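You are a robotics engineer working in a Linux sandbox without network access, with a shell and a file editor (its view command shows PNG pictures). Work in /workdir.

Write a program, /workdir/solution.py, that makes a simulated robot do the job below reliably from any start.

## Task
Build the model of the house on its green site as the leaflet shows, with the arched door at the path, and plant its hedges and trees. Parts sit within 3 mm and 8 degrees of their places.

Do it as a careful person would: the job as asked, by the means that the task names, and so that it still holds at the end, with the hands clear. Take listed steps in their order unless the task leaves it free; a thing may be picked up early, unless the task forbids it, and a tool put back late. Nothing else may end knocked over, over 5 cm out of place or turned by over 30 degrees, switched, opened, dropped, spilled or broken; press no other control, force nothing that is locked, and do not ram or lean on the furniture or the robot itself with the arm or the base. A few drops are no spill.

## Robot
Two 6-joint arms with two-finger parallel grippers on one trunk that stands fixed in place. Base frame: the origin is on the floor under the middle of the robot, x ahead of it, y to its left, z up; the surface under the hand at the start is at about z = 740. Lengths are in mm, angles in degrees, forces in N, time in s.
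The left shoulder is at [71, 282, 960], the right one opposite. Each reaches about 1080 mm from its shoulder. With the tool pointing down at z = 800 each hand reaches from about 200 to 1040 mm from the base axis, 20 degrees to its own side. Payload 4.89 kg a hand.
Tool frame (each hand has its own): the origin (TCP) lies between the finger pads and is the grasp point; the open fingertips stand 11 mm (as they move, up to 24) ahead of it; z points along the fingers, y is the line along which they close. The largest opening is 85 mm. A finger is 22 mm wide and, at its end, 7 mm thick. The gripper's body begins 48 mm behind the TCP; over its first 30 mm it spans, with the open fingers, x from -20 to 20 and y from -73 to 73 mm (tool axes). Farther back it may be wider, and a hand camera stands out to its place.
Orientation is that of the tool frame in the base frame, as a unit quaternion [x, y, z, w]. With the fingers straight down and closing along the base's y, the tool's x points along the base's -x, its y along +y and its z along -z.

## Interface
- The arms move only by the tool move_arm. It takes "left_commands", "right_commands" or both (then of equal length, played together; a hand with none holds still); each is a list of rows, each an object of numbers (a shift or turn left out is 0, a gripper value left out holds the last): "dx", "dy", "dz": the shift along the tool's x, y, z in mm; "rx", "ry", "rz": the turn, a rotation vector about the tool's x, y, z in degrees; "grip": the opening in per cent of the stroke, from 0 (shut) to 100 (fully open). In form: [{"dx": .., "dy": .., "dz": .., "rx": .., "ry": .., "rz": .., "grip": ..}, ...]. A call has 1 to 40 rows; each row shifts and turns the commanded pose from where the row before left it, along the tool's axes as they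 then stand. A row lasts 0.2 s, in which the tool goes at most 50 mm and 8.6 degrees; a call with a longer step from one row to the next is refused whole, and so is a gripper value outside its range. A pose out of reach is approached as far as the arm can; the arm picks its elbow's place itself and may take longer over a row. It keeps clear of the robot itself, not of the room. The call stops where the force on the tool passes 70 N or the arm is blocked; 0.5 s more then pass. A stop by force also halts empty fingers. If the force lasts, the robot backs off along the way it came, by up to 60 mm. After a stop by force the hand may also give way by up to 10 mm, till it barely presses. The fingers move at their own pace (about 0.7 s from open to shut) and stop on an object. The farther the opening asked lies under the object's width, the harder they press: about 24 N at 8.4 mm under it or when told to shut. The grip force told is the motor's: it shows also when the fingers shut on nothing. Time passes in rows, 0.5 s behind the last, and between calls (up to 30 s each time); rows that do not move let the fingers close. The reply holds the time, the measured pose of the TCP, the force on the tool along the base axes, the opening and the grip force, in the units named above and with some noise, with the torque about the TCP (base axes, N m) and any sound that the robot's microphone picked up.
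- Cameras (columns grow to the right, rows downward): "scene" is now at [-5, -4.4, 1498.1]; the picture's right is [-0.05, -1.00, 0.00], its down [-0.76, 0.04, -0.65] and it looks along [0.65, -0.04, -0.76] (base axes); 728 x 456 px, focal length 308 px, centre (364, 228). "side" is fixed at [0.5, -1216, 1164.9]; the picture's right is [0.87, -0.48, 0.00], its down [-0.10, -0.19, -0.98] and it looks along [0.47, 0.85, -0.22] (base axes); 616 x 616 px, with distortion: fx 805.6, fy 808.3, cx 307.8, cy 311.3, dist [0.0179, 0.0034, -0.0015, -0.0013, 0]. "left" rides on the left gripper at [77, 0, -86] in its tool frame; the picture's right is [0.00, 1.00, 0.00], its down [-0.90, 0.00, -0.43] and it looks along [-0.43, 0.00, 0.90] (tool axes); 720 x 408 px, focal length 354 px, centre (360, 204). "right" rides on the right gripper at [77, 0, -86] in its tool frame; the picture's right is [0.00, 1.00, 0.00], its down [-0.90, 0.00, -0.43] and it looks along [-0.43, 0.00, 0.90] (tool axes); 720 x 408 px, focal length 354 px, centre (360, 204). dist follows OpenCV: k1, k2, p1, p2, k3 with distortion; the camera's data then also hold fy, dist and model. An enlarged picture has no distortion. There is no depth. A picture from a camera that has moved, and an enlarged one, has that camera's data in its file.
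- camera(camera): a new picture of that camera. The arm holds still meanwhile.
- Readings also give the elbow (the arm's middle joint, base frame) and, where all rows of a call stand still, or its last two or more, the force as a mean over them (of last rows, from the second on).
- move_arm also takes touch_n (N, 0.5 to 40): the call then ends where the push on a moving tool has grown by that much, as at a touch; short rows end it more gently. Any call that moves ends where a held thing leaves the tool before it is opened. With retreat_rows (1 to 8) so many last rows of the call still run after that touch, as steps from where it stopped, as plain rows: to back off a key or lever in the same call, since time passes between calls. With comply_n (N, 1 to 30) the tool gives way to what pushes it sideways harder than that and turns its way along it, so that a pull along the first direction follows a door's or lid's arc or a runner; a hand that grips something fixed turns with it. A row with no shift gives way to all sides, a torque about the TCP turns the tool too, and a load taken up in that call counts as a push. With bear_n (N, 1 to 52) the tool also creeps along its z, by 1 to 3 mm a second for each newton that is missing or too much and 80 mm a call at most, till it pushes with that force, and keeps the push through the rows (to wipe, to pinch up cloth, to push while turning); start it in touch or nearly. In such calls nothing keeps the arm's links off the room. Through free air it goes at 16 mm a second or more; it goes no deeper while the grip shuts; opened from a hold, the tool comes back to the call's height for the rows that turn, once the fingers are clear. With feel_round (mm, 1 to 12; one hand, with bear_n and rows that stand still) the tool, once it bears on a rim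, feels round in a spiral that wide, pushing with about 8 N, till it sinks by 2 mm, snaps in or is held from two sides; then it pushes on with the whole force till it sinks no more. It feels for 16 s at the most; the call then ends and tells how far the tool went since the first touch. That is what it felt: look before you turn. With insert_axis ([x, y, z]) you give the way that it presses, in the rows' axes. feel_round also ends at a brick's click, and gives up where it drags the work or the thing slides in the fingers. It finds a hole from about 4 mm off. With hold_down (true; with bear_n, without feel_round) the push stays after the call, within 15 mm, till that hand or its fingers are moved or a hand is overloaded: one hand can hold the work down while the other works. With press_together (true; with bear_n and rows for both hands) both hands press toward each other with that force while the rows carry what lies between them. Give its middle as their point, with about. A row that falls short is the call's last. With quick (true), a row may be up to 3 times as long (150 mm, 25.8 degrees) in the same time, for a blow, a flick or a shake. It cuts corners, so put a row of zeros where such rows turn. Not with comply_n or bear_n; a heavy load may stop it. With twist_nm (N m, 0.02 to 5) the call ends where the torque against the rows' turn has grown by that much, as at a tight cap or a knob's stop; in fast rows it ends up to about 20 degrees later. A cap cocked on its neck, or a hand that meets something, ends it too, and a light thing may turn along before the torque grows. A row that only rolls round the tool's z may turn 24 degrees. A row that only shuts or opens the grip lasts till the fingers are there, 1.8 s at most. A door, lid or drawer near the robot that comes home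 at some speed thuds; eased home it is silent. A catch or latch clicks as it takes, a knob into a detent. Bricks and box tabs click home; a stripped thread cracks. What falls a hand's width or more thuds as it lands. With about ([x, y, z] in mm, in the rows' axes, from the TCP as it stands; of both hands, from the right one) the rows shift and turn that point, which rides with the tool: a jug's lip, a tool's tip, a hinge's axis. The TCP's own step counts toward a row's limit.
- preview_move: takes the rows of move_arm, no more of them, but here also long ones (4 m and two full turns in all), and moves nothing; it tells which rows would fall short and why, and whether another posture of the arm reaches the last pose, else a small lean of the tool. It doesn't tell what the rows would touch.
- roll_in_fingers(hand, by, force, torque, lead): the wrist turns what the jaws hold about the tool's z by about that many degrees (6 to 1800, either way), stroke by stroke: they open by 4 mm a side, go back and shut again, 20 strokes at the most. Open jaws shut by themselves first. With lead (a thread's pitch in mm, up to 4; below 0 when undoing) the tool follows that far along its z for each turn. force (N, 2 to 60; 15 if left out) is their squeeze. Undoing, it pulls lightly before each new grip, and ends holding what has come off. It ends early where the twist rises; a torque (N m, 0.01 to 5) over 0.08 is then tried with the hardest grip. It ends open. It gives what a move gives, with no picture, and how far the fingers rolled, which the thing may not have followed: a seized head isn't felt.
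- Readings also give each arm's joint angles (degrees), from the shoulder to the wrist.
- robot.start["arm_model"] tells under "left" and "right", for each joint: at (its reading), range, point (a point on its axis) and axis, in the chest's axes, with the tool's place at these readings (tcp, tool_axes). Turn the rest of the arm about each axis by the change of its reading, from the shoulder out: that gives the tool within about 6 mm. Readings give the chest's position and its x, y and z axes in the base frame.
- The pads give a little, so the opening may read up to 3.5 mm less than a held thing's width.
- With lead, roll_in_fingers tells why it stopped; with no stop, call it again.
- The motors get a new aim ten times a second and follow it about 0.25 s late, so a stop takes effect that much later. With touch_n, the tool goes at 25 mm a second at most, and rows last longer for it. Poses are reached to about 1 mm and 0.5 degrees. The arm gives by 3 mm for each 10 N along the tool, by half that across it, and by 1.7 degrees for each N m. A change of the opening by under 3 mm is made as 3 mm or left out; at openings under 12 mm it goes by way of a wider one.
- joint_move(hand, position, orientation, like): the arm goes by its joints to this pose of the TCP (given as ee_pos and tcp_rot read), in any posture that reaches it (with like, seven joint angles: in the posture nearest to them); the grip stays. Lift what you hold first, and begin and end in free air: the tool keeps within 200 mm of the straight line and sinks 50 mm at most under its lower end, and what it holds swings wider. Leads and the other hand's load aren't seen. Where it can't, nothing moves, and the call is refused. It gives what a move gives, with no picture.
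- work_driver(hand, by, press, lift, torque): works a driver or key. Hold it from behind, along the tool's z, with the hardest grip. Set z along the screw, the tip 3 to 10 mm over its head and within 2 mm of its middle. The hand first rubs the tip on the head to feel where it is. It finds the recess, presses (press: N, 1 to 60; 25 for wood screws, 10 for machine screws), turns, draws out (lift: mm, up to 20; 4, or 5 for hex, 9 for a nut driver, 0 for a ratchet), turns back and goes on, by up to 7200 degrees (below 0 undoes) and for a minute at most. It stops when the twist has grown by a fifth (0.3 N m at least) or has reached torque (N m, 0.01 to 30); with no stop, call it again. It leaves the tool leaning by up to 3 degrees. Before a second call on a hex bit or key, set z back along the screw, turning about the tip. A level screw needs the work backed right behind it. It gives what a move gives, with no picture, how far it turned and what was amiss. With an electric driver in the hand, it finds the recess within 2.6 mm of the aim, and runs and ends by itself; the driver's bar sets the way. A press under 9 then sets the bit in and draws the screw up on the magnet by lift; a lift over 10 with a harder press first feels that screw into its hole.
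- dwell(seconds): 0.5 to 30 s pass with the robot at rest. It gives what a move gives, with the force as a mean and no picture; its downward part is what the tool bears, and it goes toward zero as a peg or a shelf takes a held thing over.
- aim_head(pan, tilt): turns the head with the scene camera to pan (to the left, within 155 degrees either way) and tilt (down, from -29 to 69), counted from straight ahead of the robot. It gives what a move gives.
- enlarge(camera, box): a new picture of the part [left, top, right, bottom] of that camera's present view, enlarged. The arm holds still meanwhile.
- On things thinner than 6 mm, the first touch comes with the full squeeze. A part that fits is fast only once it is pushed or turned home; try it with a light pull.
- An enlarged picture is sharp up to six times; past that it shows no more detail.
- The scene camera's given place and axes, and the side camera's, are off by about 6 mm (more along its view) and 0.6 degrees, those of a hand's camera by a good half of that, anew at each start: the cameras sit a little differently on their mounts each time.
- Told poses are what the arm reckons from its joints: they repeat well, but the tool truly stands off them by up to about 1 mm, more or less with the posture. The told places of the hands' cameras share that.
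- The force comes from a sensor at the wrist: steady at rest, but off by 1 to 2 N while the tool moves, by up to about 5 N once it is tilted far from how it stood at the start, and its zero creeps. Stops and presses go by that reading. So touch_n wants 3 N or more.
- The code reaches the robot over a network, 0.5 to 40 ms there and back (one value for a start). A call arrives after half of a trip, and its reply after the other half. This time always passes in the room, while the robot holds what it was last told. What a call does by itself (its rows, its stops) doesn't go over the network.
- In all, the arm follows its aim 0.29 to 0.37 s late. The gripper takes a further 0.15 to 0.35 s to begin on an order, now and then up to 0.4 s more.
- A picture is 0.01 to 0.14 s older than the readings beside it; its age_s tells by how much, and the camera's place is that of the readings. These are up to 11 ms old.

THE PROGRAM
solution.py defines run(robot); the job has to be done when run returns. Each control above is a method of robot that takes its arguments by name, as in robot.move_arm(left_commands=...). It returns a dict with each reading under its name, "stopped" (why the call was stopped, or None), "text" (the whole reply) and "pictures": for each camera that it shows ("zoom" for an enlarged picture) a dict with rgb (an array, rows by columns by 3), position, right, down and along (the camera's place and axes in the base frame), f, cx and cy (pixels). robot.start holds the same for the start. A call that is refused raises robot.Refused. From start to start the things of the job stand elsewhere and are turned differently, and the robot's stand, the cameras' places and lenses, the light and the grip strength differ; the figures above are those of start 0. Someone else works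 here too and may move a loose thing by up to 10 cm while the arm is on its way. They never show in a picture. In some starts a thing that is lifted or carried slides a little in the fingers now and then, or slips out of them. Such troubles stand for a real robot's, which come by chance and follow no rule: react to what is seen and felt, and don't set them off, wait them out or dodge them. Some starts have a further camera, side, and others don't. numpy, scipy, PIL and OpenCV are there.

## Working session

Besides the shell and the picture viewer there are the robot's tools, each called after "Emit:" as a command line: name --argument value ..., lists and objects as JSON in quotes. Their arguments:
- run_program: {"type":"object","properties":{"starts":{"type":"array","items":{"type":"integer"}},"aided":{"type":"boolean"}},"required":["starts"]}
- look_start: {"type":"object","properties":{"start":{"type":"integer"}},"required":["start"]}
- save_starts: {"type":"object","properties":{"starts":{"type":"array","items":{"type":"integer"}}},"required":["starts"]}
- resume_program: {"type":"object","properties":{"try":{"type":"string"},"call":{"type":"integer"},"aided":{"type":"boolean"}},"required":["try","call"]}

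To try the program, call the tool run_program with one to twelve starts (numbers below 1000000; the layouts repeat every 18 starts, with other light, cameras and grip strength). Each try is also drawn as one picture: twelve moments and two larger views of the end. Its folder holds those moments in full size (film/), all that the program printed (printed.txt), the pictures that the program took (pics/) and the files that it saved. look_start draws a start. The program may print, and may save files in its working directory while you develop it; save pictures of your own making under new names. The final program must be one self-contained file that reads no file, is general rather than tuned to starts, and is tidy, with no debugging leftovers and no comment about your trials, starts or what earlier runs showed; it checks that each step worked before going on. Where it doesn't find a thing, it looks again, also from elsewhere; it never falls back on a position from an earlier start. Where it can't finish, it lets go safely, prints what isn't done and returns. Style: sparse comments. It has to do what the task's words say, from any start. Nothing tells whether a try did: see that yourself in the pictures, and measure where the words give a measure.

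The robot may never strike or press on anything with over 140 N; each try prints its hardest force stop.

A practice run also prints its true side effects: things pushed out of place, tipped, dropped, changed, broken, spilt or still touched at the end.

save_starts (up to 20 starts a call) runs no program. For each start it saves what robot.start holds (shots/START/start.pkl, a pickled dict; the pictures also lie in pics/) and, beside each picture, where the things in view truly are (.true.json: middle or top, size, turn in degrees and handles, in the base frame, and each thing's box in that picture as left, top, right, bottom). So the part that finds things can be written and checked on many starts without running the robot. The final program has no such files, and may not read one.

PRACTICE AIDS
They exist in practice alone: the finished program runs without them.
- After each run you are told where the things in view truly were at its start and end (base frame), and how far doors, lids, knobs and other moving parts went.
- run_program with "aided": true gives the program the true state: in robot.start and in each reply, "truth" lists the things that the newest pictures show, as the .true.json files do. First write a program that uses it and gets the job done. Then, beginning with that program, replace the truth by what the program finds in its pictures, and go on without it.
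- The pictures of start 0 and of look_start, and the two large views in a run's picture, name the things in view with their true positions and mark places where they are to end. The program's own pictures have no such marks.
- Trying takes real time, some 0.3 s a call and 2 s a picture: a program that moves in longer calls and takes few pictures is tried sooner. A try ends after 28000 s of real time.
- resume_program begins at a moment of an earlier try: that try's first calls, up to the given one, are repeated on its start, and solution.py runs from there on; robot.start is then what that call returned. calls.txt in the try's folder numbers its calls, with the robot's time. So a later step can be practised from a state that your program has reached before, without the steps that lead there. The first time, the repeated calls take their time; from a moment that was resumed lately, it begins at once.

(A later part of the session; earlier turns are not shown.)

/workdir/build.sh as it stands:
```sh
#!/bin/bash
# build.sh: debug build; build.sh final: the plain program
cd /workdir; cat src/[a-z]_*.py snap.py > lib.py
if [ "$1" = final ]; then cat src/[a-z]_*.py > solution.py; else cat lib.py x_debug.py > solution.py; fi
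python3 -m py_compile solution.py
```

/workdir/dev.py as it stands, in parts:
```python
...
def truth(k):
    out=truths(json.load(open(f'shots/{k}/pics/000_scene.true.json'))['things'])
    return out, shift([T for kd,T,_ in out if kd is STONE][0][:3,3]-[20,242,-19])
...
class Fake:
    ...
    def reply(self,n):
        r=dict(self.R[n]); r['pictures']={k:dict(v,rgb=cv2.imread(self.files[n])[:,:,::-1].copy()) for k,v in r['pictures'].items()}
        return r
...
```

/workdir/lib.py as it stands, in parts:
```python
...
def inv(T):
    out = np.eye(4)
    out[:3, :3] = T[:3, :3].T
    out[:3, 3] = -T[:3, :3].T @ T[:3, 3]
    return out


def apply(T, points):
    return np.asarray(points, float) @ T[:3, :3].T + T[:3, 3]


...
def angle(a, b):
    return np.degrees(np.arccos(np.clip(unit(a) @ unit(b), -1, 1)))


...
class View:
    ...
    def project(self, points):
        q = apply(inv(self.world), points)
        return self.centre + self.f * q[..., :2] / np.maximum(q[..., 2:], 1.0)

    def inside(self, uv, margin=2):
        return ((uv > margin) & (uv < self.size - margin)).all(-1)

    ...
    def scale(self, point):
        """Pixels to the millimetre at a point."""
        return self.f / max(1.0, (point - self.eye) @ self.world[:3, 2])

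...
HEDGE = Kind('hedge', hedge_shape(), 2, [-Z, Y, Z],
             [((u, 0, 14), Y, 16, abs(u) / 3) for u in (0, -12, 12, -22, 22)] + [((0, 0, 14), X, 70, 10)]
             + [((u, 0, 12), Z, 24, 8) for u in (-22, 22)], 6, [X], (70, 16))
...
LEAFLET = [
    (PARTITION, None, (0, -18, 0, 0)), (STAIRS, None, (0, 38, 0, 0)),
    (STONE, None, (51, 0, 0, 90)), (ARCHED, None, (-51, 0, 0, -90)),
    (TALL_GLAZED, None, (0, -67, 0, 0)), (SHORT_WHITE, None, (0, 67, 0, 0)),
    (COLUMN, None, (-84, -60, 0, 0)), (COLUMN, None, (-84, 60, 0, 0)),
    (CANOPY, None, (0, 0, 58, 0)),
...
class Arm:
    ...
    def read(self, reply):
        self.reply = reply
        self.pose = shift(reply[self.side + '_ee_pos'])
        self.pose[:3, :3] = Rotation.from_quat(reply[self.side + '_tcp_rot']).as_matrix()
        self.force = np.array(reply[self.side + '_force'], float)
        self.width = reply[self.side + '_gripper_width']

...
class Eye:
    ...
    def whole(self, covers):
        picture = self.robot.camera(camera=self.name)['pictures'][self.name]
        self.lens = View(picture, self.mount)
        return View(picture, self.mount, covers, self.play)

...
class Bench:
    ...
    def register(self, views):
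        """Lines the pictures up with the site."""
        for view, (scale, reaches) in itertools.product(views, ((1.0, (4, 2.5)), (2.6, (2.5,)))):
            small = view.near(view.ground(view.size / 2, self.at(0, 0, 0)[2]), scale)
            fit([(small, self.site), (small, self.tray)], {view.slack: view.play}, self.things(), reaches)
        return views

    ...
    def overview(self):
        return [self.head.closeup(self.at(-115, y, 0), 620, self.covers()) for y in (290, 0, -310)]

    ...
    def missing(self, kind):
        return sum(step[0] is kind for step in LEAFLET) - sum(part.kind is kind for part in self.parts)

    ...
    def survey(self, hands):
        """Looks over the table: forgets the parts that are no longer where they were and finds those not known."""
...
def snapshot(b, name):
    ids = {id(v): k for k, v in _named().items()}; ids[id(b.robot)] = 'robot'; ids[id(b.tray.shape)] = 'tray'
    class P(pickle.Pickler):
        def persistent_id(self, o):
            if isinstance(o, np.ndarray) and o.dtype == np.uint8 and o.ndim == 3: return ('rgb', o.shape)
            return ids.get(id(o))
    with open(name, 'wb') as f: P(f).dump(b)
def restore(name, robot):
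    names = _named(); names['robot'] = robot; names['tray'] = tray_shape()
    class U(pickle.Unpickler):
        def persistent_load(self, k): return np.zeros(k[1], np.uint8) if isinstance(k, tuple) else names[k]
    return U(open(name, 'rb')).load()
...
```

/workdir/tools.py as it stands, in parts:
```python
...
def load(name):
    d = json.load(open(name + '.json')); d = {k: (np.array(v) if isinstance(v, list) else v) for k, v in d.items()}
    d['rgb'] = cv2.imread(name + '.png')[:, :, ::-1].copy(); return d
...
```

```bash
cd /workdir; cat src/g_build.py snap.py x_debug.py dev.py
```

```text
# ---------------------------------------------------------------- building

class Builder(Bench):
    def __init__(self, robot):
        super().__init__(robot)
        self.placed = {}  # leaflet step: part

    def done(self, number):
        return self.placed.get(number) in self.parts

    def support(self, kind):
        return next((self.placed[n] for n, step in enumerate(LEAFLET) if step[0] is kind and n in self.placed), self.site)

    def place(self, number, ideal=False):
        """Where the part of a step goes: on its support as that stands, or as that should stand."""
        kind, under, (x, y, z, yaw) = LEAFLET[number]
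        base = self.support(under).T
        if under and ideal:
            base = self.place([step[0] for step in LEAFLET].index(under), True)
        return base @ shift(x, y, z - kind.depth) @ turn(Z, yaw)

    def slots(self, kind):
        numbers = [n for n, step in enumerate(LEAFLET) if step[0] is kind and all(self.done(m) for m in range(min(n, 14)))]
        return super().slots(kind) + [self.place(n) for n in numbers]

    def covered(self, part):
        built = [other for n, other in self.placed.items() if self.done(n) and other is not part]
        return part in self.placed.values() and clearance(part.shape, shift(0, 0, 14) @ part.T, built, 0) < -1.5

    def blind(self, arm, part, hold, width, T):
        """How many of the three cameras would not see the foot of the part, held with the tool at T."""
        body = Body(part.shape, T @ inv(hold))
        covers, foot = self.things(part) + [Body(gripper(width, 3.0), T)], apply(body.T, [Z * 8])
        eyes = [self.head.view.eye, apply(self.other(arm).home, CAMERA[:3, 3])]
        own = hidden(foot, apply(T, CAMERA[:3, 3]), covers + [body], 9)[0]
        return int(own) + sum(int(hidden(foot, eye, covers)[0]) for eye in eyes)

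    def target(self, part, goal):
        def unseen(arm, hold, width, T):
            return 2 * max(0, self.blind(arm, part, hold, width, shift(0, 0, 30) @ T) - 1) ** 2
        return Spot(part.kind, goal, self.things(part), (8,), unseen)

    def pass_on(self, giver, hold, width, part, offers):
        points = [self.at(x, y, z) for z in range(30, 230, 20) for x in (-120, -40, -180) for y in (230, -250, 0, 330, -350)]
        return relay(giver, hold, width, offers, part.kind, np.array(points), self.things(part))

    def plan(self, part, goal):
        """How to take the part up: in a grip that suits the goal or else one from which the other hand can take it."""
        start, end = Spot(part.kind, part.T, self.things(part), (10, 16, 24)), self.target(part, goal)
        if plan := direct_plan(self.arms, start, end):
            return plan
        offers = {arm: end.plans(self.other(arm), -X) for arm in self.arms}
        plans = [plan for arm in self.arms if offers[arm] for plan in start.plans(arm, 3 * arm.aim[:3, 0])]
        for plan in sorted(plans, key=lambda plan: plan.cost + offers[plan.arm][0].cost):
            if self.pass_on(plan.arm, plan.grip.T, plan.grip.width, part, offers[plan.arm]):
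                return plan
        raise Trouble('no grip suits')

    def approach(self, plan):
        arm, above = plan.arm, backed(plan.stance.T)
        wide = 85 if clearance(gripper(85), above, self.things(), 6) >= 6 else plan.stance.opening
        if abs(arm.width - wide) > 3:
            arm.grip(wide)
        self.travel(arm, above)

    def grasp(self, plan, part):
        """Closes in on the part from the stand-off; close to the ground, the fingers feel for that first."""
        arm, (_, T, opening) = plan.arm, plan.stance
        arm.grip(opening)
        self.travel(arm, backed(T))
        ground = [self.site, self.tray, self.table]
        sink = next((d for d in np.arange(0, 7, 0.25) if clearance(gripper(opening), backed(T, -d), ground, 0.1) < 0.1), None)
        if sink is not None and plan.grip.width > opening - 25 > -20:
            touched = arm.feel(backed(T, -sink - 3), 5, 3)
            T, short = (backed(arm.pose, sink), (inv(T) @ arm.pose)[2, 3] < sink - 3.5) if touched else (T, False)
        else:
            touched = arm.feel(T, 6)
            T, short = (backed(arm.pose, 1), gap(arm.pose, T)[0] > 4) if touched else (T, False)
        if not short:
            arm.send(line(arm.aim, T, 4), 1)
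            arm.grip(0)
        if short or not -5 < arm.width - plan.grip.width < 2.5:
            arm.grip(opening)
            arm.send(line(arm.aim, backed(plan.stance.T), 8), 1)
            raise Trouble('the fingers met something' if short else 'the grip missed')
        arm.load, arm.hold = part, plan.grip.T

    def pick(self, part, goal):
        """Takes the part up, once a look from close by bears out where it lies."""
        arm = None
        for _ in range(6):
            plan = self.plan(part, goal)
            if plan.arm is arm and not moved and max(gap(arm.aim, backed(plan.stance.T))) < 20:
                self.grasp(plan, part)
                arm.send(line(arm.aim, shift(0, 0, 30) @ arm.aim, 5), 1)
                return arm
            arm, before = plan.arm, part.T
            self.park(self.other(arm))
            self.approach(plan)
            self.inspect(part, arm)
            moved = max(part.kind.miss(before, part.T)) > 20
        raise Trouble('it does not keep still')

    def hand_over(self, giver, goal):
        """Lets the other hand take the part in a grip that suits the goal."""
        part, taker, width = giver.load, self.other(giver), round(giver.width)
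        offers = self.target(part, goal).plans(taker, -X)
        for _ in range(3):
            plan = self.pass_on(giver, giver.hold, width, part, offers)
            if not plan:
                raise Trouble('it sits badly in the fingers')
            shown = plan.stance.T @ inv(plan.grip.T)
            self.travel(giver, shown @ giver.hold)
            self.measure_load(giver, self.site)
            if max(gap(part.T, shown)) < 5:
                break
        self.approach(plan._replace(stance=plan.stance._replace(T=part.T @ plan.grip.T)))
        self.measure_load(giver, self.site)
        self.grasp(plan._replace(stance=plan.stance._replace(T=part.T @ plan.grip.T)), part)
        self.release(giver, min(85, width + 12))
        self.park(giver)
        return taker

    def put_down(self, arm):
        """Lays the held part on a free spot and lets go."""
        part, bodies, width = arm.load, self.things(arm.load), round(arm.width)
        turns = [align(part.T[:3, :3] @ rest, -Z) @ placed(part.T, (0, 0, 0)) for rest in part.kind.rests]
        turns = [R for R in turns if tilt(R @ arm.hold) < 50] + [placed(part.T, (0, 0, 0))]
        points = [self.at(x, y, BOARD) for x in range(-190, 60, 30) for y in range(-360, 420, 30)]
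        for R, point in itertools.product(turns, sorted(points, key=lambda p: np.linalg.norm(p - part.middle))):
            hull = apply(R, part.shape.hull)
            T = placed(R, point - np.r_[hull[:, :2].mean(0), hull[:, 2].min() - 2])
            if clearance(part.shape, T, [body for body in bodies if body is not self.tray], 12) >= 12 and clearance(part.shape, T, bodies, 1) >= 1:
                if room(T @ arm.hold, width, min(85, width + 16), bodies) > 1 and arm.reaches(backed(T @ arm.hold), bodies):
                    self.travel(arm, shift(0, 0, 30) @ T @ arm.hold)
                    break
        arm.feel(shift(0, 0, self.at(0, 0, TABLE)[2] - arm.aim[2, 3]) @ arm.aim, 4, 3)
        self.release(arm, min(85, width + 16))
        self.lose(part)

    def headroom(self, part, goal, support):
        """How high over its place the part is clear of everything."""
        bodies = [body for body in self.things(part) if body is not support]
        tight = [z for z in range(120) if clearance(part.shape, shift(0, 0, z) @ goal, bodies, 2.5) < 2.5]
        return max(tight + [part.kind.depth])

    def ease_in(self, arm, goal, headroom):
        """Sets a square foot in corner first, so that the rim of its socket lines it up."""
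        kind, bodies = arm.load.kind, self.things(arm.load)
        length, width = kind.foot
        between_walls = headroom > 30
        pitch = 2 if between_walls else np.degrees(np.arcsin(8 / length))
        roll = np.degrees(np.arctan(1.3 / width))
        if between_walls:
            stages = [(-4, -0.3, -2.2, pitch, roll), (1.6, -0.3, -2.2, pitch, roll), (2.2, -0.3, 1.3, pitch, roll),
                      (3.5, 0, 0.9, pitch, 0), (5.5, 0, 0.25, 0, 0)]
        else:
            stages = [(-4, -3, -2.2, pitch, roll), (1.6, -3, -2.2, pitch, roll), (2.2, -3, 1.3, pitch, roll),
                      (4.8, -3, 0.9, pitch, 0), (4.8, 1.3, 0.25, pitch, 0), (5.5, 0.9, 0.25, 0, 0)]

        def merit(choice):
            poses = [goal @ corner_first(kind, *choice, *stage) for stage in stages]
            hand = min(clearance(gripper(round(arm.width) + 2), T @ arm.hold, bodies, 4) for T in poses[1:5])
            outward = (apply(goal, Y * choice[1]) - goal[:3, 3]) @ unit(goal[:3, 3] - self.site.T[:3, 3])
            return 10 * all(arm.reaches(T @ arm.hold) for T in poses) + hand + outward + choice[0] * arm.hold[0, 3] / 50
        end, side = max(itertools.product((-1, 1), repeat=2), key=merit)
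        poses = [corner_first(kind, end, side, *stage) for stage in stages]
        if between_walls:
            top = headroom - 2 - kind.depth
            entry = [(-5, -2.5, 4), (3, -2.5, 4), (3, 1.5, 4), (9, 1.3, 0), (16, 0, 0)]
            poses[:0] = [shift(0, 0, top) @ corner_first(kind, end, side, deep, along, 0, lean, 0) for deep, along, lean in entry]
        for pose in poses:
            T = goal @ pose @ arm.hold
            if not arm.send(line(arm.aim, T, 4, 1.5) + [T], touch_n=14):
                return False
        return True

    def drop_in(self, arm, goal):
        """Lowers a chamfered foot into its hole, trying round about where it stands on the rim."""
        depth = arm.load.kind.depth
        ring = [r * np.array([np.cos(t), np.sin(t), 0]) for r, n in ((0, 1), (1.7, 4)) for t in np.arange(n) * 2 * np.pi / n]
        for offset in ring:
            T = shift(offset) @ goal @ arm.hold
            over = shift(0, 0, depth + 3) @ T
            if offset.any():
                arm.send(line(arm.aim, shift(0, 0, 4) @ arm.aim, 4))
            if arm.send(line(arm.aim, over, 5, 2) + [over] * 2, touch_n=10):
                arm.feel(shift(0, 0, 1) @ T, 7, 2)
            if arm.pose[2, 3] - T[2, 3] < depth - 3:
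                return True
        return False

    def hover(self, arm, place, support):
        """Holds the part, freshly measured, over its place; gives the arm that has it by then, and its stance there."""
        part, facing_way, shown = arm.load, -X, False
        for _ in range(8):
            stance = self.target(part, place()).stance(arm, arm.hold, round(arm.width), 45, facing_way)
            if not stance:
                arm, facing_way, shown = self.hand_over(arm, place()), -X, False
                continue
            over = shift(0, 0, self.headroom(part, place(), support) + 16) @ stance.T
            if not shown and not part.kind.order:
                raised = (shift(0, 0, z) @ over for z in range(0, 130, 25))
                T = min(raised, key=lambda T: max(1, self.blind(arm, part, arm.hold, round(arm.width), T)) + 3 * (not arm.reaches(T)))
            else:
                T = over
            self.travel(arm, T)
            before, facing_way, shown = part.T, 10 * arm.aim[:3, 0], True
            self.measure_load(arm, support)
            if max(gap(T, over)) < 1 and max(part.kind.miss(part.T, before)) < 5:
                return arm, stance
        raise Trouble('it does not keep still in the fingers')

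    def deliver(self, arm, place, support, ideal):
        """Sets the held part in at a place and lets go once it is seen to be home."""
        part, kind = arm.load, arm.load.kind
        for _ in range(4):
            arm, stance = self.hover(arm, place, support)
            headroom = self.headroom(part, place(), support)
            goal, final = (kind.nearest(T, part.T) for T in (place(), ideal))
            if self.ease_in(arm, goal, headroom) if kind.foot else self.drop_in(arm, goal):
                arm.feel(shift(0, 0, -1.5) @ placed(final, np.r_[final[:2, 3], goal[2, 3]]) @ arm.hold, 8, 1.5)
                self.measure_load(arm, support, [goal])
                foot = part.shape.hull[part.shape.hull[:, 2] == 0]
                if apply(inv(place()) @ part.T, foot)[:, 2].max() < 2.2:
                    self.release(arm, stance.opening)
                    return arm
            arm.send(line(arm.aim, shift(0, 0, headroom + 16) @ arm.aim, 5))
        raise Trouble('it does not go in')

    def release(self, arm, opening):
        arm.grip(opening)
        arm.load = None
        arm.send(line(arm.aim, backed(arm.aim), 8), 1)

    def loose_parts(self, kind):
        return [part for part in self.parts if part.kind is kind and part not in self.placed.values()]

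    def find(self, kind):
        """Makes sure that a loose part of the kind is known, looking ever more widely."""
        if not self.loose_parts(kind):
            self.survey(True)
        for x, y in itertools.product((-150, 60), (0, 240, -240, 480, -480)):
            if not self.loose_parts(kind):
                self.hunt(kind, self.at(x, y, 0))
        if not self.loose_parts(kind):
            raise Trouble('it is not to be seen')

    def carry_out(self, number):
        kind, under, _ = LEAFLET[number]
        support, ideal = self.support(under), self.place(number, True)
        self.find(kind)
        part = min(self.loose_parts(kind), key=lambda part: np.linalg.norm(part.middle - ideal[:3, 3]))
        far, turned = kind.miss(part.T, ideal)
        arm = None
        if far > 2.5 or turned > 5:
            arm = self.deliver(self.pick(part, ideal), lambda: self.place(number), support, ideal)
        views, poses = self.views_of(part.middle, 300, arm), [kind.nearest(self.place(number), part.T), part.T]
        match = self.measure(part, poses, part.T, (1.5, 1.5, 1, 2, 2, 2), support, views)
        far, turned = kind.miss(part.T, ideal)
        if match.edges < SURE - 0.05 or far > 2.5 or turned > 6:
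            self.lose(part)
            raise Trouble('it does not sit right')
        part.T = kind.nearest(part.T, ideal)
        self.placed[number] = part

    def recover(self):
        """Frees the hands and finds out where things are now."""
        for arm in self.arms:
            if arm.load:
                self.put_down(arm)
            if gap(arm.aim, arm.home)[0] > 5 and arm.aim[2, 3] < self.at(0, 0, 160)[2]:
                arm.feel(shift(0, 0, 50) @ arm.aim, 20, 5)
        for _ in range(2):
            while self.lost:
                kind, point = self.lost.pop()
                if self.missing(kind):
                    self.hunt(kind, point)
            if not _:
                self.survey(False)

    def assemble(self):
        tries, upset = Counter(), False
        while todo := [number for number in range(len(LEAFLET)) if not self.done(number)]:
            try:
                if upset:
                    self.recover()
                    upset = False
                    continue
                self.carry_out(todo[0])
                if len(todo) == 1:
                    self.recover()
            except Trouble as trouble:
                print(f'{LEAFLET[todo[0]][0].name}: {trouble}')
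                if isinstance(trouble, Dropped):
                    self.lose(trouble.part)
                tries[todo[0]], upset = tries[todo[0]] + 1, True
                if tries[todo[0]] > 6:
                    raise


def run(robot):
    builder = Builder(robot)
    try:
        builder.calibrate()
        builder.survey(True)
        builder.assemble()
    except Trouble as trouble:
        print('Stopped:', trouble)


import pickle, json, os, time, sys, traceback
np.set_printoptions(suppress=True, precision=1, linewidth=220)
def _named():
    g = globals(); out = {}
    for k, v in list(g.items()):
        if isinstance(v, type) and v.__module__ == Kind.__module__: out[k] = v
        if isinstance(v, Kind): out[k] = v; out[k + '.shape'] = v.shape
    return out
def snapshot(b, name):
    ids = {id(v): k for k, v in _named().items()}; ids[id(b.robot)] = 'robot'; ids[id(b.tray.shape)] = 'tray'
    class P(pickle.Pickler):
        def persistent_id(self, o):
            if isinstance(o, np.ndarray) and o.dtype == np.uint8 and o.ndim == 3: return ('rgb', o.shape)
            return ids.get(id(o))
    with open(name, 'wb') as f: P(f).dump(b)
def restore(name, robot):
    names = _named(); names['robot'] = robot; names['tray'] = tray_shape()
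    class U(pickle.Unpickler):
        def persistent_load(self, k): return np.zeros(k[1], np.uint8) if isinstance(k, tuple) else names[k]
    return U(open(name, 'rb')).load()
def overlay(views, part, others, extra=()):
    ims = []
    for v in views:
        im = (255 * (v.rgb[:, :, ::-1] / 255.) ** 0.8).astype(np.uint8)
        for b, good in [(part, (255, 255, 0))] + [(x, (255, 0, 255)) for x in extra]:
            p, uv, n, _ = v.outline(b, others, 6)
            if len(p):
                for q, o in zip(uv, np.abs(v.steps(uv, n, 3)[0]).min(1)):
                    cv2.circle(im, (int(q[0] * 8 - 4), int(q[1] * 8 - 4)), 9, good if o < 1.6 else (0, 0, 255), -1, cv2.LINE_AA, 3)
        ims.append(cv2.resize(im, (660, 400), interpolation=cv2.INTER_AREA))
    return np.hstack(ims)


os.makedirs('o', exist_ok=True)
LOG = open('log.txt', 'w')
def log(*a):
    print(f'[{Tap.n}]', *a, file=LOG, flush=True)
class Tap:
    n = 0
    truth = None
    def __init__(self, robot):
        self.robot, self.Refused = robot, robot.Refused
        self.start = robot.start
        self.out = open('replies.pkl', 'wb'); self.keep(robot.start)
    def keep(self, r):
        r = dict(r); r['pictures'] = {k: {a: b for a, b in v.items() if a != 'rgb'} for k, v in r.get('pictures', {}).items()}
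        pickle.dump(r, self.out); self.out.flush()
    def __getattr__(self, name):
        def call(**k):
            r = getattr(self.robot, name)(**k); Tap.n += 1; self.keep(r)
            if r.get('truth'): Tap.truth = r['truth']
            return r
        return call
def wrap(cls, name, after):
    f = getattr(cls, name)
    def g(self, *a, **k):
        t = time.process_time(); r = f(self, *a, **k); after(self, r, time.process_time() - t, *a, **k); return r
    setattr(cls, name, g)
def rel(T): return twist(inv(B.site.T) @ T)
NAMES = {'porch column': 'column', 'flat roof': 'roof'}
def true_miss(part):
    out = []
    for t in Tap.truth or []:
        if NAMES.get(t['name'], t['name']) == part.kind.name:
            out.append(np.r_[part.middle - t['centre'], t['tilt']])
    return min(out, key=lambda v: np.abs(v[:3]).sum()) if out else ''
def after_send(a, ok, t, poses, rest=0, **o):
    want = poses[-1] if poses else a.aim
    log('  send', a.side[0], len(poses), o.get('touch_n', ''), 'miss', a.pose[:3, 3] - want[:3, 3], twist(a.pose @ inv(want))[3:], 'F', a.force, 'T', np.round(np.array(a.reply[a.side + '_wrist_torque']) * 100).astype(int), 'w', a.width, '' if ok else 'STOP ' + str(a.reply['stopped']).split(':', 1)[-1][:60] + str(a.joints if not a.reply['stopped'] else ''))
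wrap(Arm, 'send', after_send)
wrap(Arm, 'grip', lambda a, r, t, o: log('  grip', o, a.width, a.force, a.reply['stopped'] or ''))
wrap(Bench, 'calibrate', lambda b, r, t: log('CAL', f'{t:.0f}s', twist(b.site.T).round(2).tolist(), 'easel', rel(b.easel.T), *[twist(e.mount.T) for e in (b.head, *b.eyes.values())]))
def after_survey(b, r, t, hands):
    log('SURVEY', f'{t:.0f}s', 'missing', [k.name for k in {s[0] for s in LEAFLET} if b.missing(k)])
    for p in b.parts if not b.placed else ():
        if p not in b.placed.values() and min([max(p.kind.miss(p.T, T)) for T in b.slots(p.kind)] + [9]) > 3: log('   ', p.kind.name, rel(shift(p.middle))[:3], 'tilt', round(angle(p.T[:3, 2], Z)), true_miss(p))
wrap(Bench, 'survey', after_survey)
wrap(Bench, 'inspect', lambda b, r, t, p, a: log(' inspect', f'{t:.0f}s', rel(p.T), true_miss(p)))
def show(p): return p and f'{p.arm.side} {p.cost:.1f} {apply(p.grip.T, Z * tip(p.grip.width))} w{p.grip.width} stance {p.stance.cost:.1f} t{tilt(p.stance.T):.0f} o{p.stance.opening}'
wrap(Builder, 'plan', lambda b, p, t, *a: log(' plan', f'{t:.0f}s', show(p)))
wrap(Builder, 'pass_on', lambda b, p, t, *a: p and log(' relay', f'{t:.0f}s', show(p), rel(p.stance.T)[:3]))
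wrap(Builder, 'put_down', lambda b, p, t, *a: log('PUT DOWN'))
def after_hunt(b, r, t, kind, point):
    log('HUNT', f'{t:.0f}s', kind.name, 'missing', b.missing(kind), *[(rel(shift(p.middle))[:3], round(angle(p.T[:3, 2], Z)), true_miss(p)) for p in b.parts[-1:] if p.kind is kind])
    cv2.imwrite(f'o/{Tap.n}.jpg', overlay(LAST[:1] + LAST[-2:], b.parts[-1], b.things()))
wrap(Bench, 'hunt', after_hunt)
wrap(Bench, 'measure', lambda b, m, t, p, poses, fr, dv, s, views: log(' measure', f'{m.edges:.2f}/{m.colours:.2f}', len(views), rel(p.T), rel(s.T) if s is not b.site else '', true_miss(p)))
_vo = Bench.views_of
def vo(self, *a, **k):
    global LAST
    LAST = _vo(self, *a, **k); return LAST
Bench.views_of = vo
def drawn(name, part):
    f = getattr(Bench, name)
    def g(self, *a):
        if name != 'measure': snapshot(self, f'o/{Tap.n}_{name}.pkl')
        try: return f(self, *a)
        finally:
            if part: cv2.imwrite(f'o/{Tap.n}.jpg', overlay(LAST, a[0], self.things(), [self.site]))
    setattr(Bench, name, g)
drawn('measure', 1); drawn('inspect', 1); drawn('measure_load', 0); drawn('survey', 0); drawn('hunt', 0)
_ml = Bench.measure_load
def ml(self, arm, *a):
    old = arm.hold; _ml(self, arm, *a); log(' in hand', twist(inv(arm.hold) @ old))
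Bench.measure_load = ml
_co = Builder.carry_out
def co(self, number):
    log('STEP', number, LEAFLET[number][0].name); snapshot(self, f'o/{Tap.n}_step.pkl')
    try: _co(self, number)
    except Trouble as e:
        log('TROUBLE', e); raise
    log('DONE', number, np.array(LEAFLET[number][0].miss(self.placed[number].T, self.place(number, True))))
Builder.carry_out = co
_init = Builder.__init__
def init(self, robot):
    global B
    B = self; _init(self, robot)
Builder.__init__ = init
_run = run
def run(robot):
    t = time.time()
    try:
        if os.path.exists('/workdir/resume.txt'):
            global B
            name = open('/workdir/resume.txt').read().strip(); Tap.n = int(name.split('/')[-1].split('_')[0])
            B = restore(name, Tap(robot)); B.assemble()
        else: _run(Tap(robot))
    except Exception:
        log(traceback.format_exc()); print(traceback.format_exc()[-600:])
    print(f'{time.time() - t:.0f}s real, cpu {time.process_time():.0f}, {Tap.n} calls, placed', len(B.placed))
import glob, json, pickle, time, sys
from lib import *
from tools import load
np.set_printoptions(suppress=True,precision=2,linewidth=200)
NAMES={'arched wall':ARCHED,'stone wall':STONE,'long slatted wall':LONG_SLATTED,'short white wall':SHORT_WHITE,'tall glazed wall':TALL_GLAZED,'short slatted wall':SHORT_SLATTED,'low glazed wall':LOW_GLAZED,'partition':PARTITION,'staircase':STAIRS,'porch column':COLUMN,'canopy floor':CANOPY,'flat roof':ROOF,'chimney':CHIMNEY,'hedge':HEDGE}
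def folder(k): return sorted(glob.glob(f'runs/01[123]_start{k}'))[-1]+'/'
def truths(things):
    out=[]
    for t in things:
        if t['name'] not in NAMES: continue
        kind=NAMES[t['name']]; R=turn(Z,t['yaw']+(90 if kind in (STAIRS,CANOPY,ROOF) else 0))
        out.append((kind,placed(R,t['centre']-apply(R,kind.shape.middle)),t['tilt']))
    return out
def truth(k):
    out=truths(json.load(open(f'shots/{k}/pics/000_scene.true.json'))['things'])
    return out, shift([T for kd,T,_ in out if kd is STONE][0][:3,3]-[20,242,-19])
def draw(view, bodies, others=(), gain=1.3, z=2):
    im = (255*(view.rgb[:,:,::-1]/255.)**(1/gain)).astype(np.uint8); im=cv2.resize(im,None,fx=z,fy=z,interpolation=cv2.INTER_CUBIC)
    for b in bodies:
        p,uv,n,_=view.outline(b,others,4)
        if not len(p): continue
        off,st=view.steps(uv,n,3)
        for q,o in zip(uv,np.abs(off).min(1)):
            cv2.circle(im,(int(q[0]*z*8-4),int(q[1]*z*8-4)),6*z,(255,255,0) if o<1.3 else (0,0,255),-1,cv2.LINE_AA,3)
    return im
def mosaic(ims,out,cols=2,w=720):
    ims=[cv2.resize(i,(w,int(w*0.6)),interpolation=cv2.INTER_AREA) for i in ims]
    while len(ims)%cols: ims.append(ims[0]*0)
    cv2.imwrite(out,np.vstack([np.hstack(ims[i:i+cols]) for i in range(0,len(ims),cols)]))
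class Fake:
    def __init__(self,run,n):
        self.run,self.n,self.R=run,n,[]
        f=open(run+'/replies.pkl','rb')
        while True:
            try: self.R.append(pickle.load(f))
            except EOFError: break
        files=sorted((f for f in glob.glob(run+'/pics/*.png') if '/000_' not in f),key=lambda f:int(f.split('/')[-1].split('_')[0]))
        calls=[i for i,r in enumerate(self.R) if i and r['pictures']]
        self.files=dict(zip(calls[::-1],files[::-1])); self.start=dict(self.R[0]); self.start['pictures']={k:dict(v,rgb=np.zeros((int(v['cy']*2),int(v['cx']*2),3),np.uint8)) for k,v in self.R[0]['pictures'].items()}
    def reply(self,n):
        r=dict(self.R[n]); r['pictures']={k:dict(v,rgb=cv2.imread(self.files[n])[:,:,::-1].copy()) for k,v in r['pictures'].items()}
        return r
    def __getattr__(self,name):
        def call(**k):
            self.n+=1; return self.reply(self.n)
        return call
def state(run,n):
    run=glob.glob(f'runs/{run}*')[0]; return restore(glob.glob(f'{run}/o/{n}_*.pkl')[0],Fake(run,n))
```

```bash
cd /workdir; ls runs; ls runs/017_start6 runs/017_start6/o | head -80; cat ov.py; cat lg.sh; cat m3.py | head -50
```

```text
002_start1
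003_start1
004_start1
005_start1
006_start1
007_start1
008_start1
009_start1
010_start1
011_start0
011_start9
012_start1
012_start2
012_start3
012_start4
012_start5
012_start6
012_start7
012_start8
013_start10
013_start11
013_start12
013_start13
013_start14
013_start15
013_start16
013_start17
014_start1
015_start1
015_start4
016_start1
016_start4
017_start2
017_start3
017_start5
017_start6
runs/017_start6:
calls.txt
film
film.png
log.txt
o
pics
printed.txt
replies.pkl
solution.py

runs/017_start6/o:
104_measure_load.pkl
107.jpg
114_measure_load.pkl
117.jpg
122.jpg
122_step.pkl
124_inspect.pkl
127.jpg
133_measure_load.pkl
136.jpg
143_measure_load.pkl
146.jpg
151.jpg
151_step.pkl
153_inspect.pkl
156.jpg
162_measure_load.pkl
165.jpg
176_measure_load.pkl
179.jpg
184.jpg
184_step.pkl
186_inspect.pkl
189.jpg
195_measure_load.pkl
198.jpg
209_measure_load.pkl
212.jpg
217.jpg
217_step.pkl
219_inspect.pkl
222.jpg
228_measure_load.pkl
231.jpg
235_measure_load.pkl
238.jpg
243.jpg
243_step.pkl
245_inspect.pkl
248.jpg
254_measure_load.pkl
257.jpg
261_measure_load.pkl
264.jpg
269.jpg
269_step.pkl
26_survey.pkl
272_inspect.pkl
275.jpg
281_survey.pkl
286_step.pkl
287_inspect.pkl
290.jpg
296_measure_load.pkl
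299.jpg
303_measure_load.pkl
306.jpg
311.jpg
311_step.pkl
314_inspect.pkl
317.jpg
323_measure_load.pkl
326.jpg
333_measure_load.pkl
336.jpg
341.jpg
341_step.pkl
343_inspect.pkl
import sys,glob,cv2,numpy as np
run=glob.glob(f'runs/{sys.argv[1]}*')[0]
ims=[cv2.imread(f'{run}/o/{n}.jpg') for n in sys.argv[2:]]
w=max(i.shape[1] for i in ims); im=np.vstack([np.pad(i,((0,0),(0,w-i.shape[1]),(0,0))) for i in ims])
cv2.imwrite('v/a.jpg',cv2.resize(im,None,fx=0.8,fy=0.8,interpolation=cv2.INTER_AREA))
#!/bin/bash
# lg.sh run from to
awk -v a=${2:-0} -v b=${3:-99999} '{n=substr($1,2)+0; if ($1 !~ /^\[[0-9]+\]$/) n=p; p=n; if (n>=a && n<=b) print}' runs/$1*/log.txt | sed 's/  */ /g; s/\[ /[/g; s/ \]/]/g' | cut -c1-${W:-150}
from dev import *
stats,cal=pickle.load(open('colours.pkl','rb'))
ims=[]
for k in map(int,sys.argv[1:]):
    parts,S=truth(k); d=folder(k); m=Mount(cal[k])
    site=Body(site_shape(),S); tray=Body(tray_shape(),None,site)
    vs=[View(load(d+f'S{i}'),m) for i in range(3)]
    uv,p=vs[1].skin(site); m.white=np.median(vs[1].sample(vs[1].tones,uv[p=='white']),0)[:2]
    fixed=[Body(kd.shape,T) for kd,T,tilt in parts if kd.foot and kd is not HEDGE or kd is COLUMN]
    world=[site,tray]+fixed
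    print(k,'slots',np.array([Match(b,vs,world).quality for b in fixed]))
    region=lambda P:(np.abs(apply(inv(S),P)[:,:2]-[-75,-10])<[290,560]).all(1)
    for kind in (STAIRS,CANOPY,ROOF,CHIMNEY,HEDGE,ROUND_TREE,CYPRESS):
        t=time.time(); out=[]
        for v in vs:
            for T in search(v,kind,kind.rests[:2 if not kind.order else 1],S[2,3]+np.array([0,BOARD]),world,region,5):
                b=Body(kind.shape,T); q=refine(b,vs,world,(6,6,4,8,8,8)); out.append((q,b))
        out.sort(key=lambda o:-o[0].evidence); line=[]; shown=[]
        for q,b in out:
            if any(np.all(np.array(kind.miss(b.T,T))<(8,15)) for T in shown): continue
            shown.append(b.T); miss=min([kind.miss(b.T,T) for kd,T,_ in parts if kd is kind] or [(-1,-1)])
            line.append(f'{q.edges:.2f}/{q.colours:.2f} e{q.evidence:.1f} ({miss[0]:.0f},{miss[1]:.0f})')
        print('  ',kind.name[:7].ljust(7),f'{time.time()-t:.1f}s',' | '.join(line[:4]))
```

```bash
cd /workdir; ./build.sh; cat >> dev.py <<'EOF'
class Skip(Fake):
    """moves are ignored; each picture is the next recorded one"""
    def bind(self,b):
        self.b=b; b.travel=lambda *a:None; b.park=lambda *a:None
        for a in b.arms: a.go=lambda *x,**k:None
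        cov=b.covers
        def covers():
            n=min([i for i in self.files if i>self.n] or [self.n])
            for a in b.arms: a.read(self.R[n])
            return cov()
        b.covers=covers
        return b
    def __getattr__(self,name):
        def call(**k):
            self.n=min(i for i in self.files if i>self.n); return self.reply(self.n)
        return call
def skip(run,n):
    run=glob.glob(f'runs/{run}*')[0]; f=Skip(run,n); b=restore(glob.glob(f'{run}/o/{n}_*.pkl')[0],f)
    for k in ('lost','mistakes'): b.__dict__.setdefault(k,[])
    for e in (b.head,*b.eyes.values()): e.__dict__.setdefault('parked',None)
    return f.bind(b)
EOF
cat > t.py <<'EOF'
from dev import *
for run in sys.argv[1:]:
    n=min(int(f.split('/')[-1].split('_')[0]) for f in glob.glob(f'runs/017_start{run}/o/*_survey.pkl'))
    b=skip(f'017_start{run}',n); t=time.time(); b.survey(True)
    print(run,f'{time.time()-t:.0f}s missing',[k.name for k in {s[0] for s in LEAFLET} if b.missing(k)])
    parts,S=truth(int(run))
    for p in b.parts:
        miss=min([p.kind.miss(p.T,T) for kd,T,_ in parts if kd is p.kind] or [(-1,-1)])
        if not (p.kind.foot and p.kind is not HEDGE and miss[0]<6 and miss[1]<3): print('   ',p.kind.name,apply(inv(b.site.T),p.middle),round(angle(p.T[:3,2],Z)),np.array(miss))
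    b.travel=b.park=b.covers=None; del b.travel,b.park,b.covers
    for a in b.arms: del a.go
    snapshot(b,f'v/s{run}.pkl')
EOF
python3 t.py 2 3 & python3 t.py 5 6 > /tmp/o2; wait; cat /tmp/o2
```

```text
Traceback (most recent call last):
  File "/workdir/t.py", line 4, in <module>
    b=skip(f'017_start{run}',n); t=time.time(); b.survey(True)
                                                ~~~~~~~~^^^^^^
  File "/workdir/lib.py", line 1561, in survey
    views = self.overview()
  File "/workdir/lib.py", line 1511, in overview
    return [self.head.closeup(self.at(-115, y, 0), 620, self.covers()) for y in (290, 0, -310)]
                                                        ~~~~~~~~~~~^^
  File "/workdir/dev.py", line 57, in covers
    for a in b.arms: a.read(self.R[n])
                     ~~~~~~^^^^^^^^^^^
Traceback (most recent call last):
  File "/workdir/lib.py", line 1059, in read
    self.pose = shift(reply[self.side + '_ee_pos'])
                      ~~~~~^^^^^^^^^^^^^^^^^^^^^^^
KeyError: 'left_ee_pos'
  File "/workdir/t.py", line 4, in <module>
    b=skip(f'017_start{run}',n); t=time.time(); b.survey(True)
                                                ~~~~~~~~^^^^^^
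  File "/workdir/lib.py", line 1561, in survey
    views = self.overview()
  File "/workdir/lib.py", line 1511, in overview
    return [self.head.closeup(self.at(-115, y, 0), 620, self.covers()) for y in (290, 0, -310)]
                                                        ~~~~~~~~~~~^^
  File "/workdir/dev.py", line 57, in covers
    for a in b.arms: a.read(self.R[n])
                     ~~~~~~^^^^^^^^^^^
  File "/workdir/lib.py", line 1059, in read
    self.pose = shift(reply[self.side + '_ee_pos'])
                      ~~~~~^^^^^^^^^^^^^^^^^^^^^^^
KeyError: 'left_ee_pos'
```

```bash
cd /workdir; python3 - <<'EOF'
s=open('dev.py').read()
s=s.replace("            for a in b.arms: a.read(self.R[n])\n","            while 'left_ee_pos' not in self.R[n]: n-=1\n            for a in b.arms: a.read(self.R[n])\n")
open('dev.py','w').write(s)
EOF
python3 t.py 2 3 > /tmp/o1 2>&1 & python3 t.py 5 6 > /tmp/o2 2>&1; wait; cat /tmp/o1 /tmp/o2
```

```text
2 65s missing []
    column [-184.59  406.38   16.31] 0 [2.71 0.3 ]
    column [-184.72  354.15   16.44] 0 [2.5  0.15]
    cypress [-154.72 -415.69   27.89] 0 [-1 -1]
    round tree [ -74.77 -415.59   18.85] 1 [-1 -1]
    canopy floor [   3.14 -272.21    2.83] 0 [2.56 0.12]
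    roof [-181.91 -292.21   -5.65] 0 [1.9 0.3]
    staircase [-188.47  235.35    5.29] 1 [2.49 1.05]
    hedge [-192.84 -129.94  -12.66] 179 [200.44 179.33]
    hedge [-228.77   69.29  -12.57] 179 [  4.47 179.39]
    round tree [  71.49 -402.84   -7.61] 78 [-1 -1]
    chimney [-112.56  311.29    0.2 ] 2 [2.72 1.83]
3 80s missing []
    column [-184.64  406.36   16.44] 0 [2.08 0.17]
    column [-184.62  354.26   16.39] 0 [2.01 0.05]
    cypress [-154.63 -415.63   27.85] 0 [-1 -1]
    round tree [ -74.69 -415.65   18.81] 1 [-1 -1]
    canopy floor [   3.04 -272.15    2.91] 0 [1.89 0.19]
    roof [-178.92 -280.04   -5.6 ] 0 [2.1  0.25]
    staircase [-204.86  132.22    5.92] 1 [2.34 0.75]
    hedge [-192.83   23.28  -12.29] 179 [  2.24 178.86]
    round tree [  86.   -439.45   -8.45] 76 [-1 -1]
    chimney [-97.46 306.27   0.18] 2 [2.08 1.91]
    hedge [-250.54 -132.93  -15.95] 163 [164.98 164.02]
5 89s missing []
    column [-184.68  406.48   16.39] 0 [2.   0.28]
    column [-184.6   354.49   16.35] 0 [2.07 0.45]
    cypress [-154.72 -415.73   27.79] 0 [-1 -1]
    canopy floor [   3.17 -272.2     2.69] 0 [1.65 0.24]
    roof [-169.97 -272.12   -5.68] 0 [1.25 0.22]
    staircase [-157.63  237.29    5.28] 1 [1.88 0.64]
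    hedge [-243.96  133.67  -13.8 ] 159 [  4.52 163.51]
    round tree [  27.63 -388.47   -7.95] 78 [-1 -1]
    chimney [-133.5   320.42    0.28] 2 [2.07 2.33]
    hedge [-263.19  -59.02  -26.75] 90 [192.52 105.18]
    round tree [ -86.08 -395.77   -8.85] 73 [-1 -1]
6 85s missing ['round tree', 'hedge']
    column [-184.4   406.39   16.29] 0 [4.8  0.42]
    column [-184.59  354.23   16.35] 0 [4.76 0.3 ]
    cypress [-154.79 -415.6    27.86] 0 [-1 -1]
    canopy floor [   3.02 -272.13    3.04] 0 [4.8  0.17]
    roof [-163.98 -293.15   -5.5 ] 0 [4.33 0.17]
    staircase [-195.66  234.3     5.47] 1 [4.55 0.75]
    round tree [  51.86 -417.76   -7.54] 75 [-1 -1]
    chimney [-134.55  285.32    0.18] 1 [4.85 1.59]
    hedge [-249.54   94.66  -14.41] 11 [ 6.22 11.27]
```

```bash
cd /workdir; grep -n "hedge\|STEP 18\|STEP 19" runs/017_start*/log.txt | cut -c1-170 | head -30; python3 - <<'EOF'
import json
for k in (2,3,5):
    for t in json.load(open(f'/workdir/shots/{k}/pics/000_scene.true.json'))['things']:
        if t['name']=='hedge': print(k,t)
EOF
```

```text
runs/017_start2/log.txt:24:[39]     hedge [-228.5   69.3  -20.9] tilt 1 [-0.7  1.9 -0.5  0. ]
runs/017_start2/log.txt:25:[39]     hedge [-192.7 -129.9  -20.7] tilt 1 [  35.5 -197.2   -0.4    0. ]
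runs/017_start3/log.txt:23:[37]     hedge [-192.7   23.4  -20.1] tilt 1 [0.9 1.4 2.5 0. ]
runs/017_start3/log.txt:24:[37]     hedge [-248.3 -132.8  -23.8] tilt 17 [ -57.7 -154.8   -1.7    0. ]
runs/017_start3/log.txt:62:[74]     hedge [-192.7   23.4  -20.1] tilt 1 [0.9 1.4 2.5 0. ]
runs/017_start3/log.txt:63:[74]     hedge [-248.3 -132.8  -23.8] tilt 17 [ -57.7 -154.8   -1.7    0. ]
runs/017_start3/log.txt:70:[77]     hedge [-192.7   23.4  -20.1] tilt 1 [0.9 1.4 2.5 0. ]
runs/017_start3/log.txt:71:[77]     hedge [-248.3 -132.8  -23.8] tilt 17 [ -57.7 -154.8   -1.7    0. ]
runs/017_start3/log.txt:83:[90]     hedge [-192.7   23.4  -20.1] tilt 1 [0.9 1.4 2.5 0. ]
runs/017_start3/log.txt:84:[90]     hedge [-248.3 -132.8  -23.8] tilt 17 [ -57.7 -154.8   -1.7    0. ]
runs/017_start3/log.txt:216:[227]     hedge [-192.7   23.4  -20.1] tilt 1 [0.9 1.4 2.5 0. ]
runs/017_start3/log.txt:217:[227]     hedge [-248.3 -132.8  -23.8] tilt 17 [ -57.7 -154.8   -1.7    0. ]
runs/017_start3/log.txt:229:[235]     hedge [-192.7   23.4  -20.1] tilt 1 [0.9 1.4 2.5 0. ]
runs/017_start3/log.txt:230:[235]     hedge [-248.3 -132.8  -23.8] tilt 17 [ -57.7 -154.8   -1.7    0. ]
runs/017_start3/log.txt:431:[447]     hedge [-192.7   23.4  -20.1] tilt 1 [0.9 1.4 2.5 0. ]
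runs/017_start3/log.txt:432:[447]     hedge [-248.3 -132.8  -23.8] tilt 17 [ -57.7 -154.8   -1.7    0. ]
runs/017_start3/log.txt:443:[450]     hedge [-192.7   23.4  -20.1] tilt 1 [0.9 1.4 2.5 0. ]
runs/017_start3/log.txt:444:[450]     hedge [-248.3 -132.8  -23.8] tilt 17 [ -57.7 -154.8   -1.7    0. ]
runs/017_start3/log.txt:507:[513]     hedge [-192.7   23.4  -20.1] tilt 1 [0.9 1.4 2.5 0. ]
runs/017_start3/log.txt:508:[513]     hedge [-248.3 -132.8  -23.8] tilt 17 [ -57.7 -154.8   -1.7    0. ]
runs/017_start3/log.txt:540:[543]     hedge [-192.7   23.4  -20.1] tilt 1 [0.9 1.4 2.5 0. ]
runs/017_start3/log.txt:541:[543]     hedge [-248.3 -132.8  -23.8] tilt 17 [ -57.7 -154.8   -1.7    0. ]
runs/017_start5/log.txt:24:[39]     hedge [-240.4  134.2  -23.4] tilt 17 [ 2.1  1.3 -2.2 22. ]
runs/017_start5/log.txt:25:[39]     hedge [74.1 86.4 -5. ] tilt 10 [318.2 -47.1  16.5  22. ]
runs/017_start5/log.txt:500:[545]     hedge [-240.4  134.2  -23.4] tilt 17 [ 4.1  1.3 -1.2 21. ]
runs/017_start5/log.txt:501:[545]     hedge [74.1 86.4 -5. ] tilt 10 [320.2 -47.1  17.5  21. ]
runs/017_start5/log.txt:506:[548]     hedge [-240.4  134.2  -23.4] tilt 17 [ 4.1  1.3 -1.2 21. ]
runs/017_start5/log.txt:507:[548]     hedge [74.1 86.4 -5. ] tilt 10 [320.2 -47.1  17.5  21. ]
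runs/017_start5/log.txt:517:[561]     hedge [-240.4  134.2  -23.4] tilt 17 [ 4.1  1.3 -1.2 21. ]
runs/017_start5/log.txt:518:[561]     hedge [74.1 86.4 -5. ] tilt 10 [320.2 -47.1  17.5  21. ]
2 {'name': 'hedge', 'centre': [471.0, -31.0, 764.0], 'size': [70.0, 16.0, 24.0], 'yaw': 95.0, 'tilt': 0, 'foot_top_z': [752.0, 776.0], 'box': [326, 268, 353, 283]}
3 {'name': 'hedge', 'centre': [557.0, -77.0, 764.0], 'size': [70.0, 16.0, 24.0], 'yaw': 81.0, 'tilt': 0, 'foot_top_z': [752.0, 776.0], 'box': [337, 256, 359, 264]}
5 {'name': 'hedge', 'centre': [455.0, 83.0, 763.0], 'size': [70.0, 16.0, 24.0], 'yaw': -39.0, 'tilt': 22, 'foot_top_z': [739.0, 786.0], 'box': [313, 262, 336, 290]}
```

```bash
cd /workdir; grep -n "STEP\|DONE\|TROUBLE" runs/017_start5/log.txt | tail -22 | cut -c1-120; cat > t2.py <<'EOF'
from dev import *
ims=[]
for run in (2,3,5):
    n=min(int(f.split('/')[-1].split('_')[0]) for f in glob.glob(f'runs/017_start{run}/o/*_survey.pkl'))
    b=skip(f'017_start{run}',n); views=b.overview()
    for arm in b.arms:
        for _ in range(2): views.append(b.eyes[arm].whole(b.covers()))
    b.register(views)
    s=restore(f'v/s{run}.pkl',None)
    for p in s.parts:
        if p.kind is HEDGE:
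            row=[]
            for v in views:
                uv=v.project(p.middle)
                if v.inside(uv,20):
                    r=int(48*v.scale(p.middle)); im=cv2.getRectSubPix(v.rgb[:,:,::-1].copy(),(2*r,2*r),tuple(map(float,uv)))
                    row.append(cv2.resize((255*(im/255.)**0.6).astype(np.uint8),(300,300),interpolation=cv2.INTER_CUBIC))
            ims.append(np.hstack((row+[row[0]*0]*5)[:5]))
cv2.imwrite('v/a.jpg',np.vstack(ims[:5]))
EOF
python3 t2.py
```

```text
469:[513] STEP 15 cypress
493:[540] DONE 15 [0.3 0.2]
494:[540] STEP 16 round tree
497:[541] TROUBLE no free way
504:[545] STEP 3 arched wall
521:[561] TROUBLE it is not to be seen
529:[564] STEP 1 staircase
531:[564] TROUBLE no grip suits
539:[567] STEP 5 short white wall
541:[567] TROUBLE no grip suits
549:[570] STEP 16 round tree
551:[570] TROUBLE no free way
559:[573] STEP 17 round tree
561:[573] TROUBLE no free way
569:[576] STEP 17 round tree
571:[576] TROUBLE no free way
579:[579] STEP 18 hedge
604:[607] DONE 18 [1.2 1.1]
605:[607] STEP 19 hedge
610:[613] TROUBLE it is not where it was
618:[617] STEP 19 hedge
621:[621] TROUBLE it is not where it was
```

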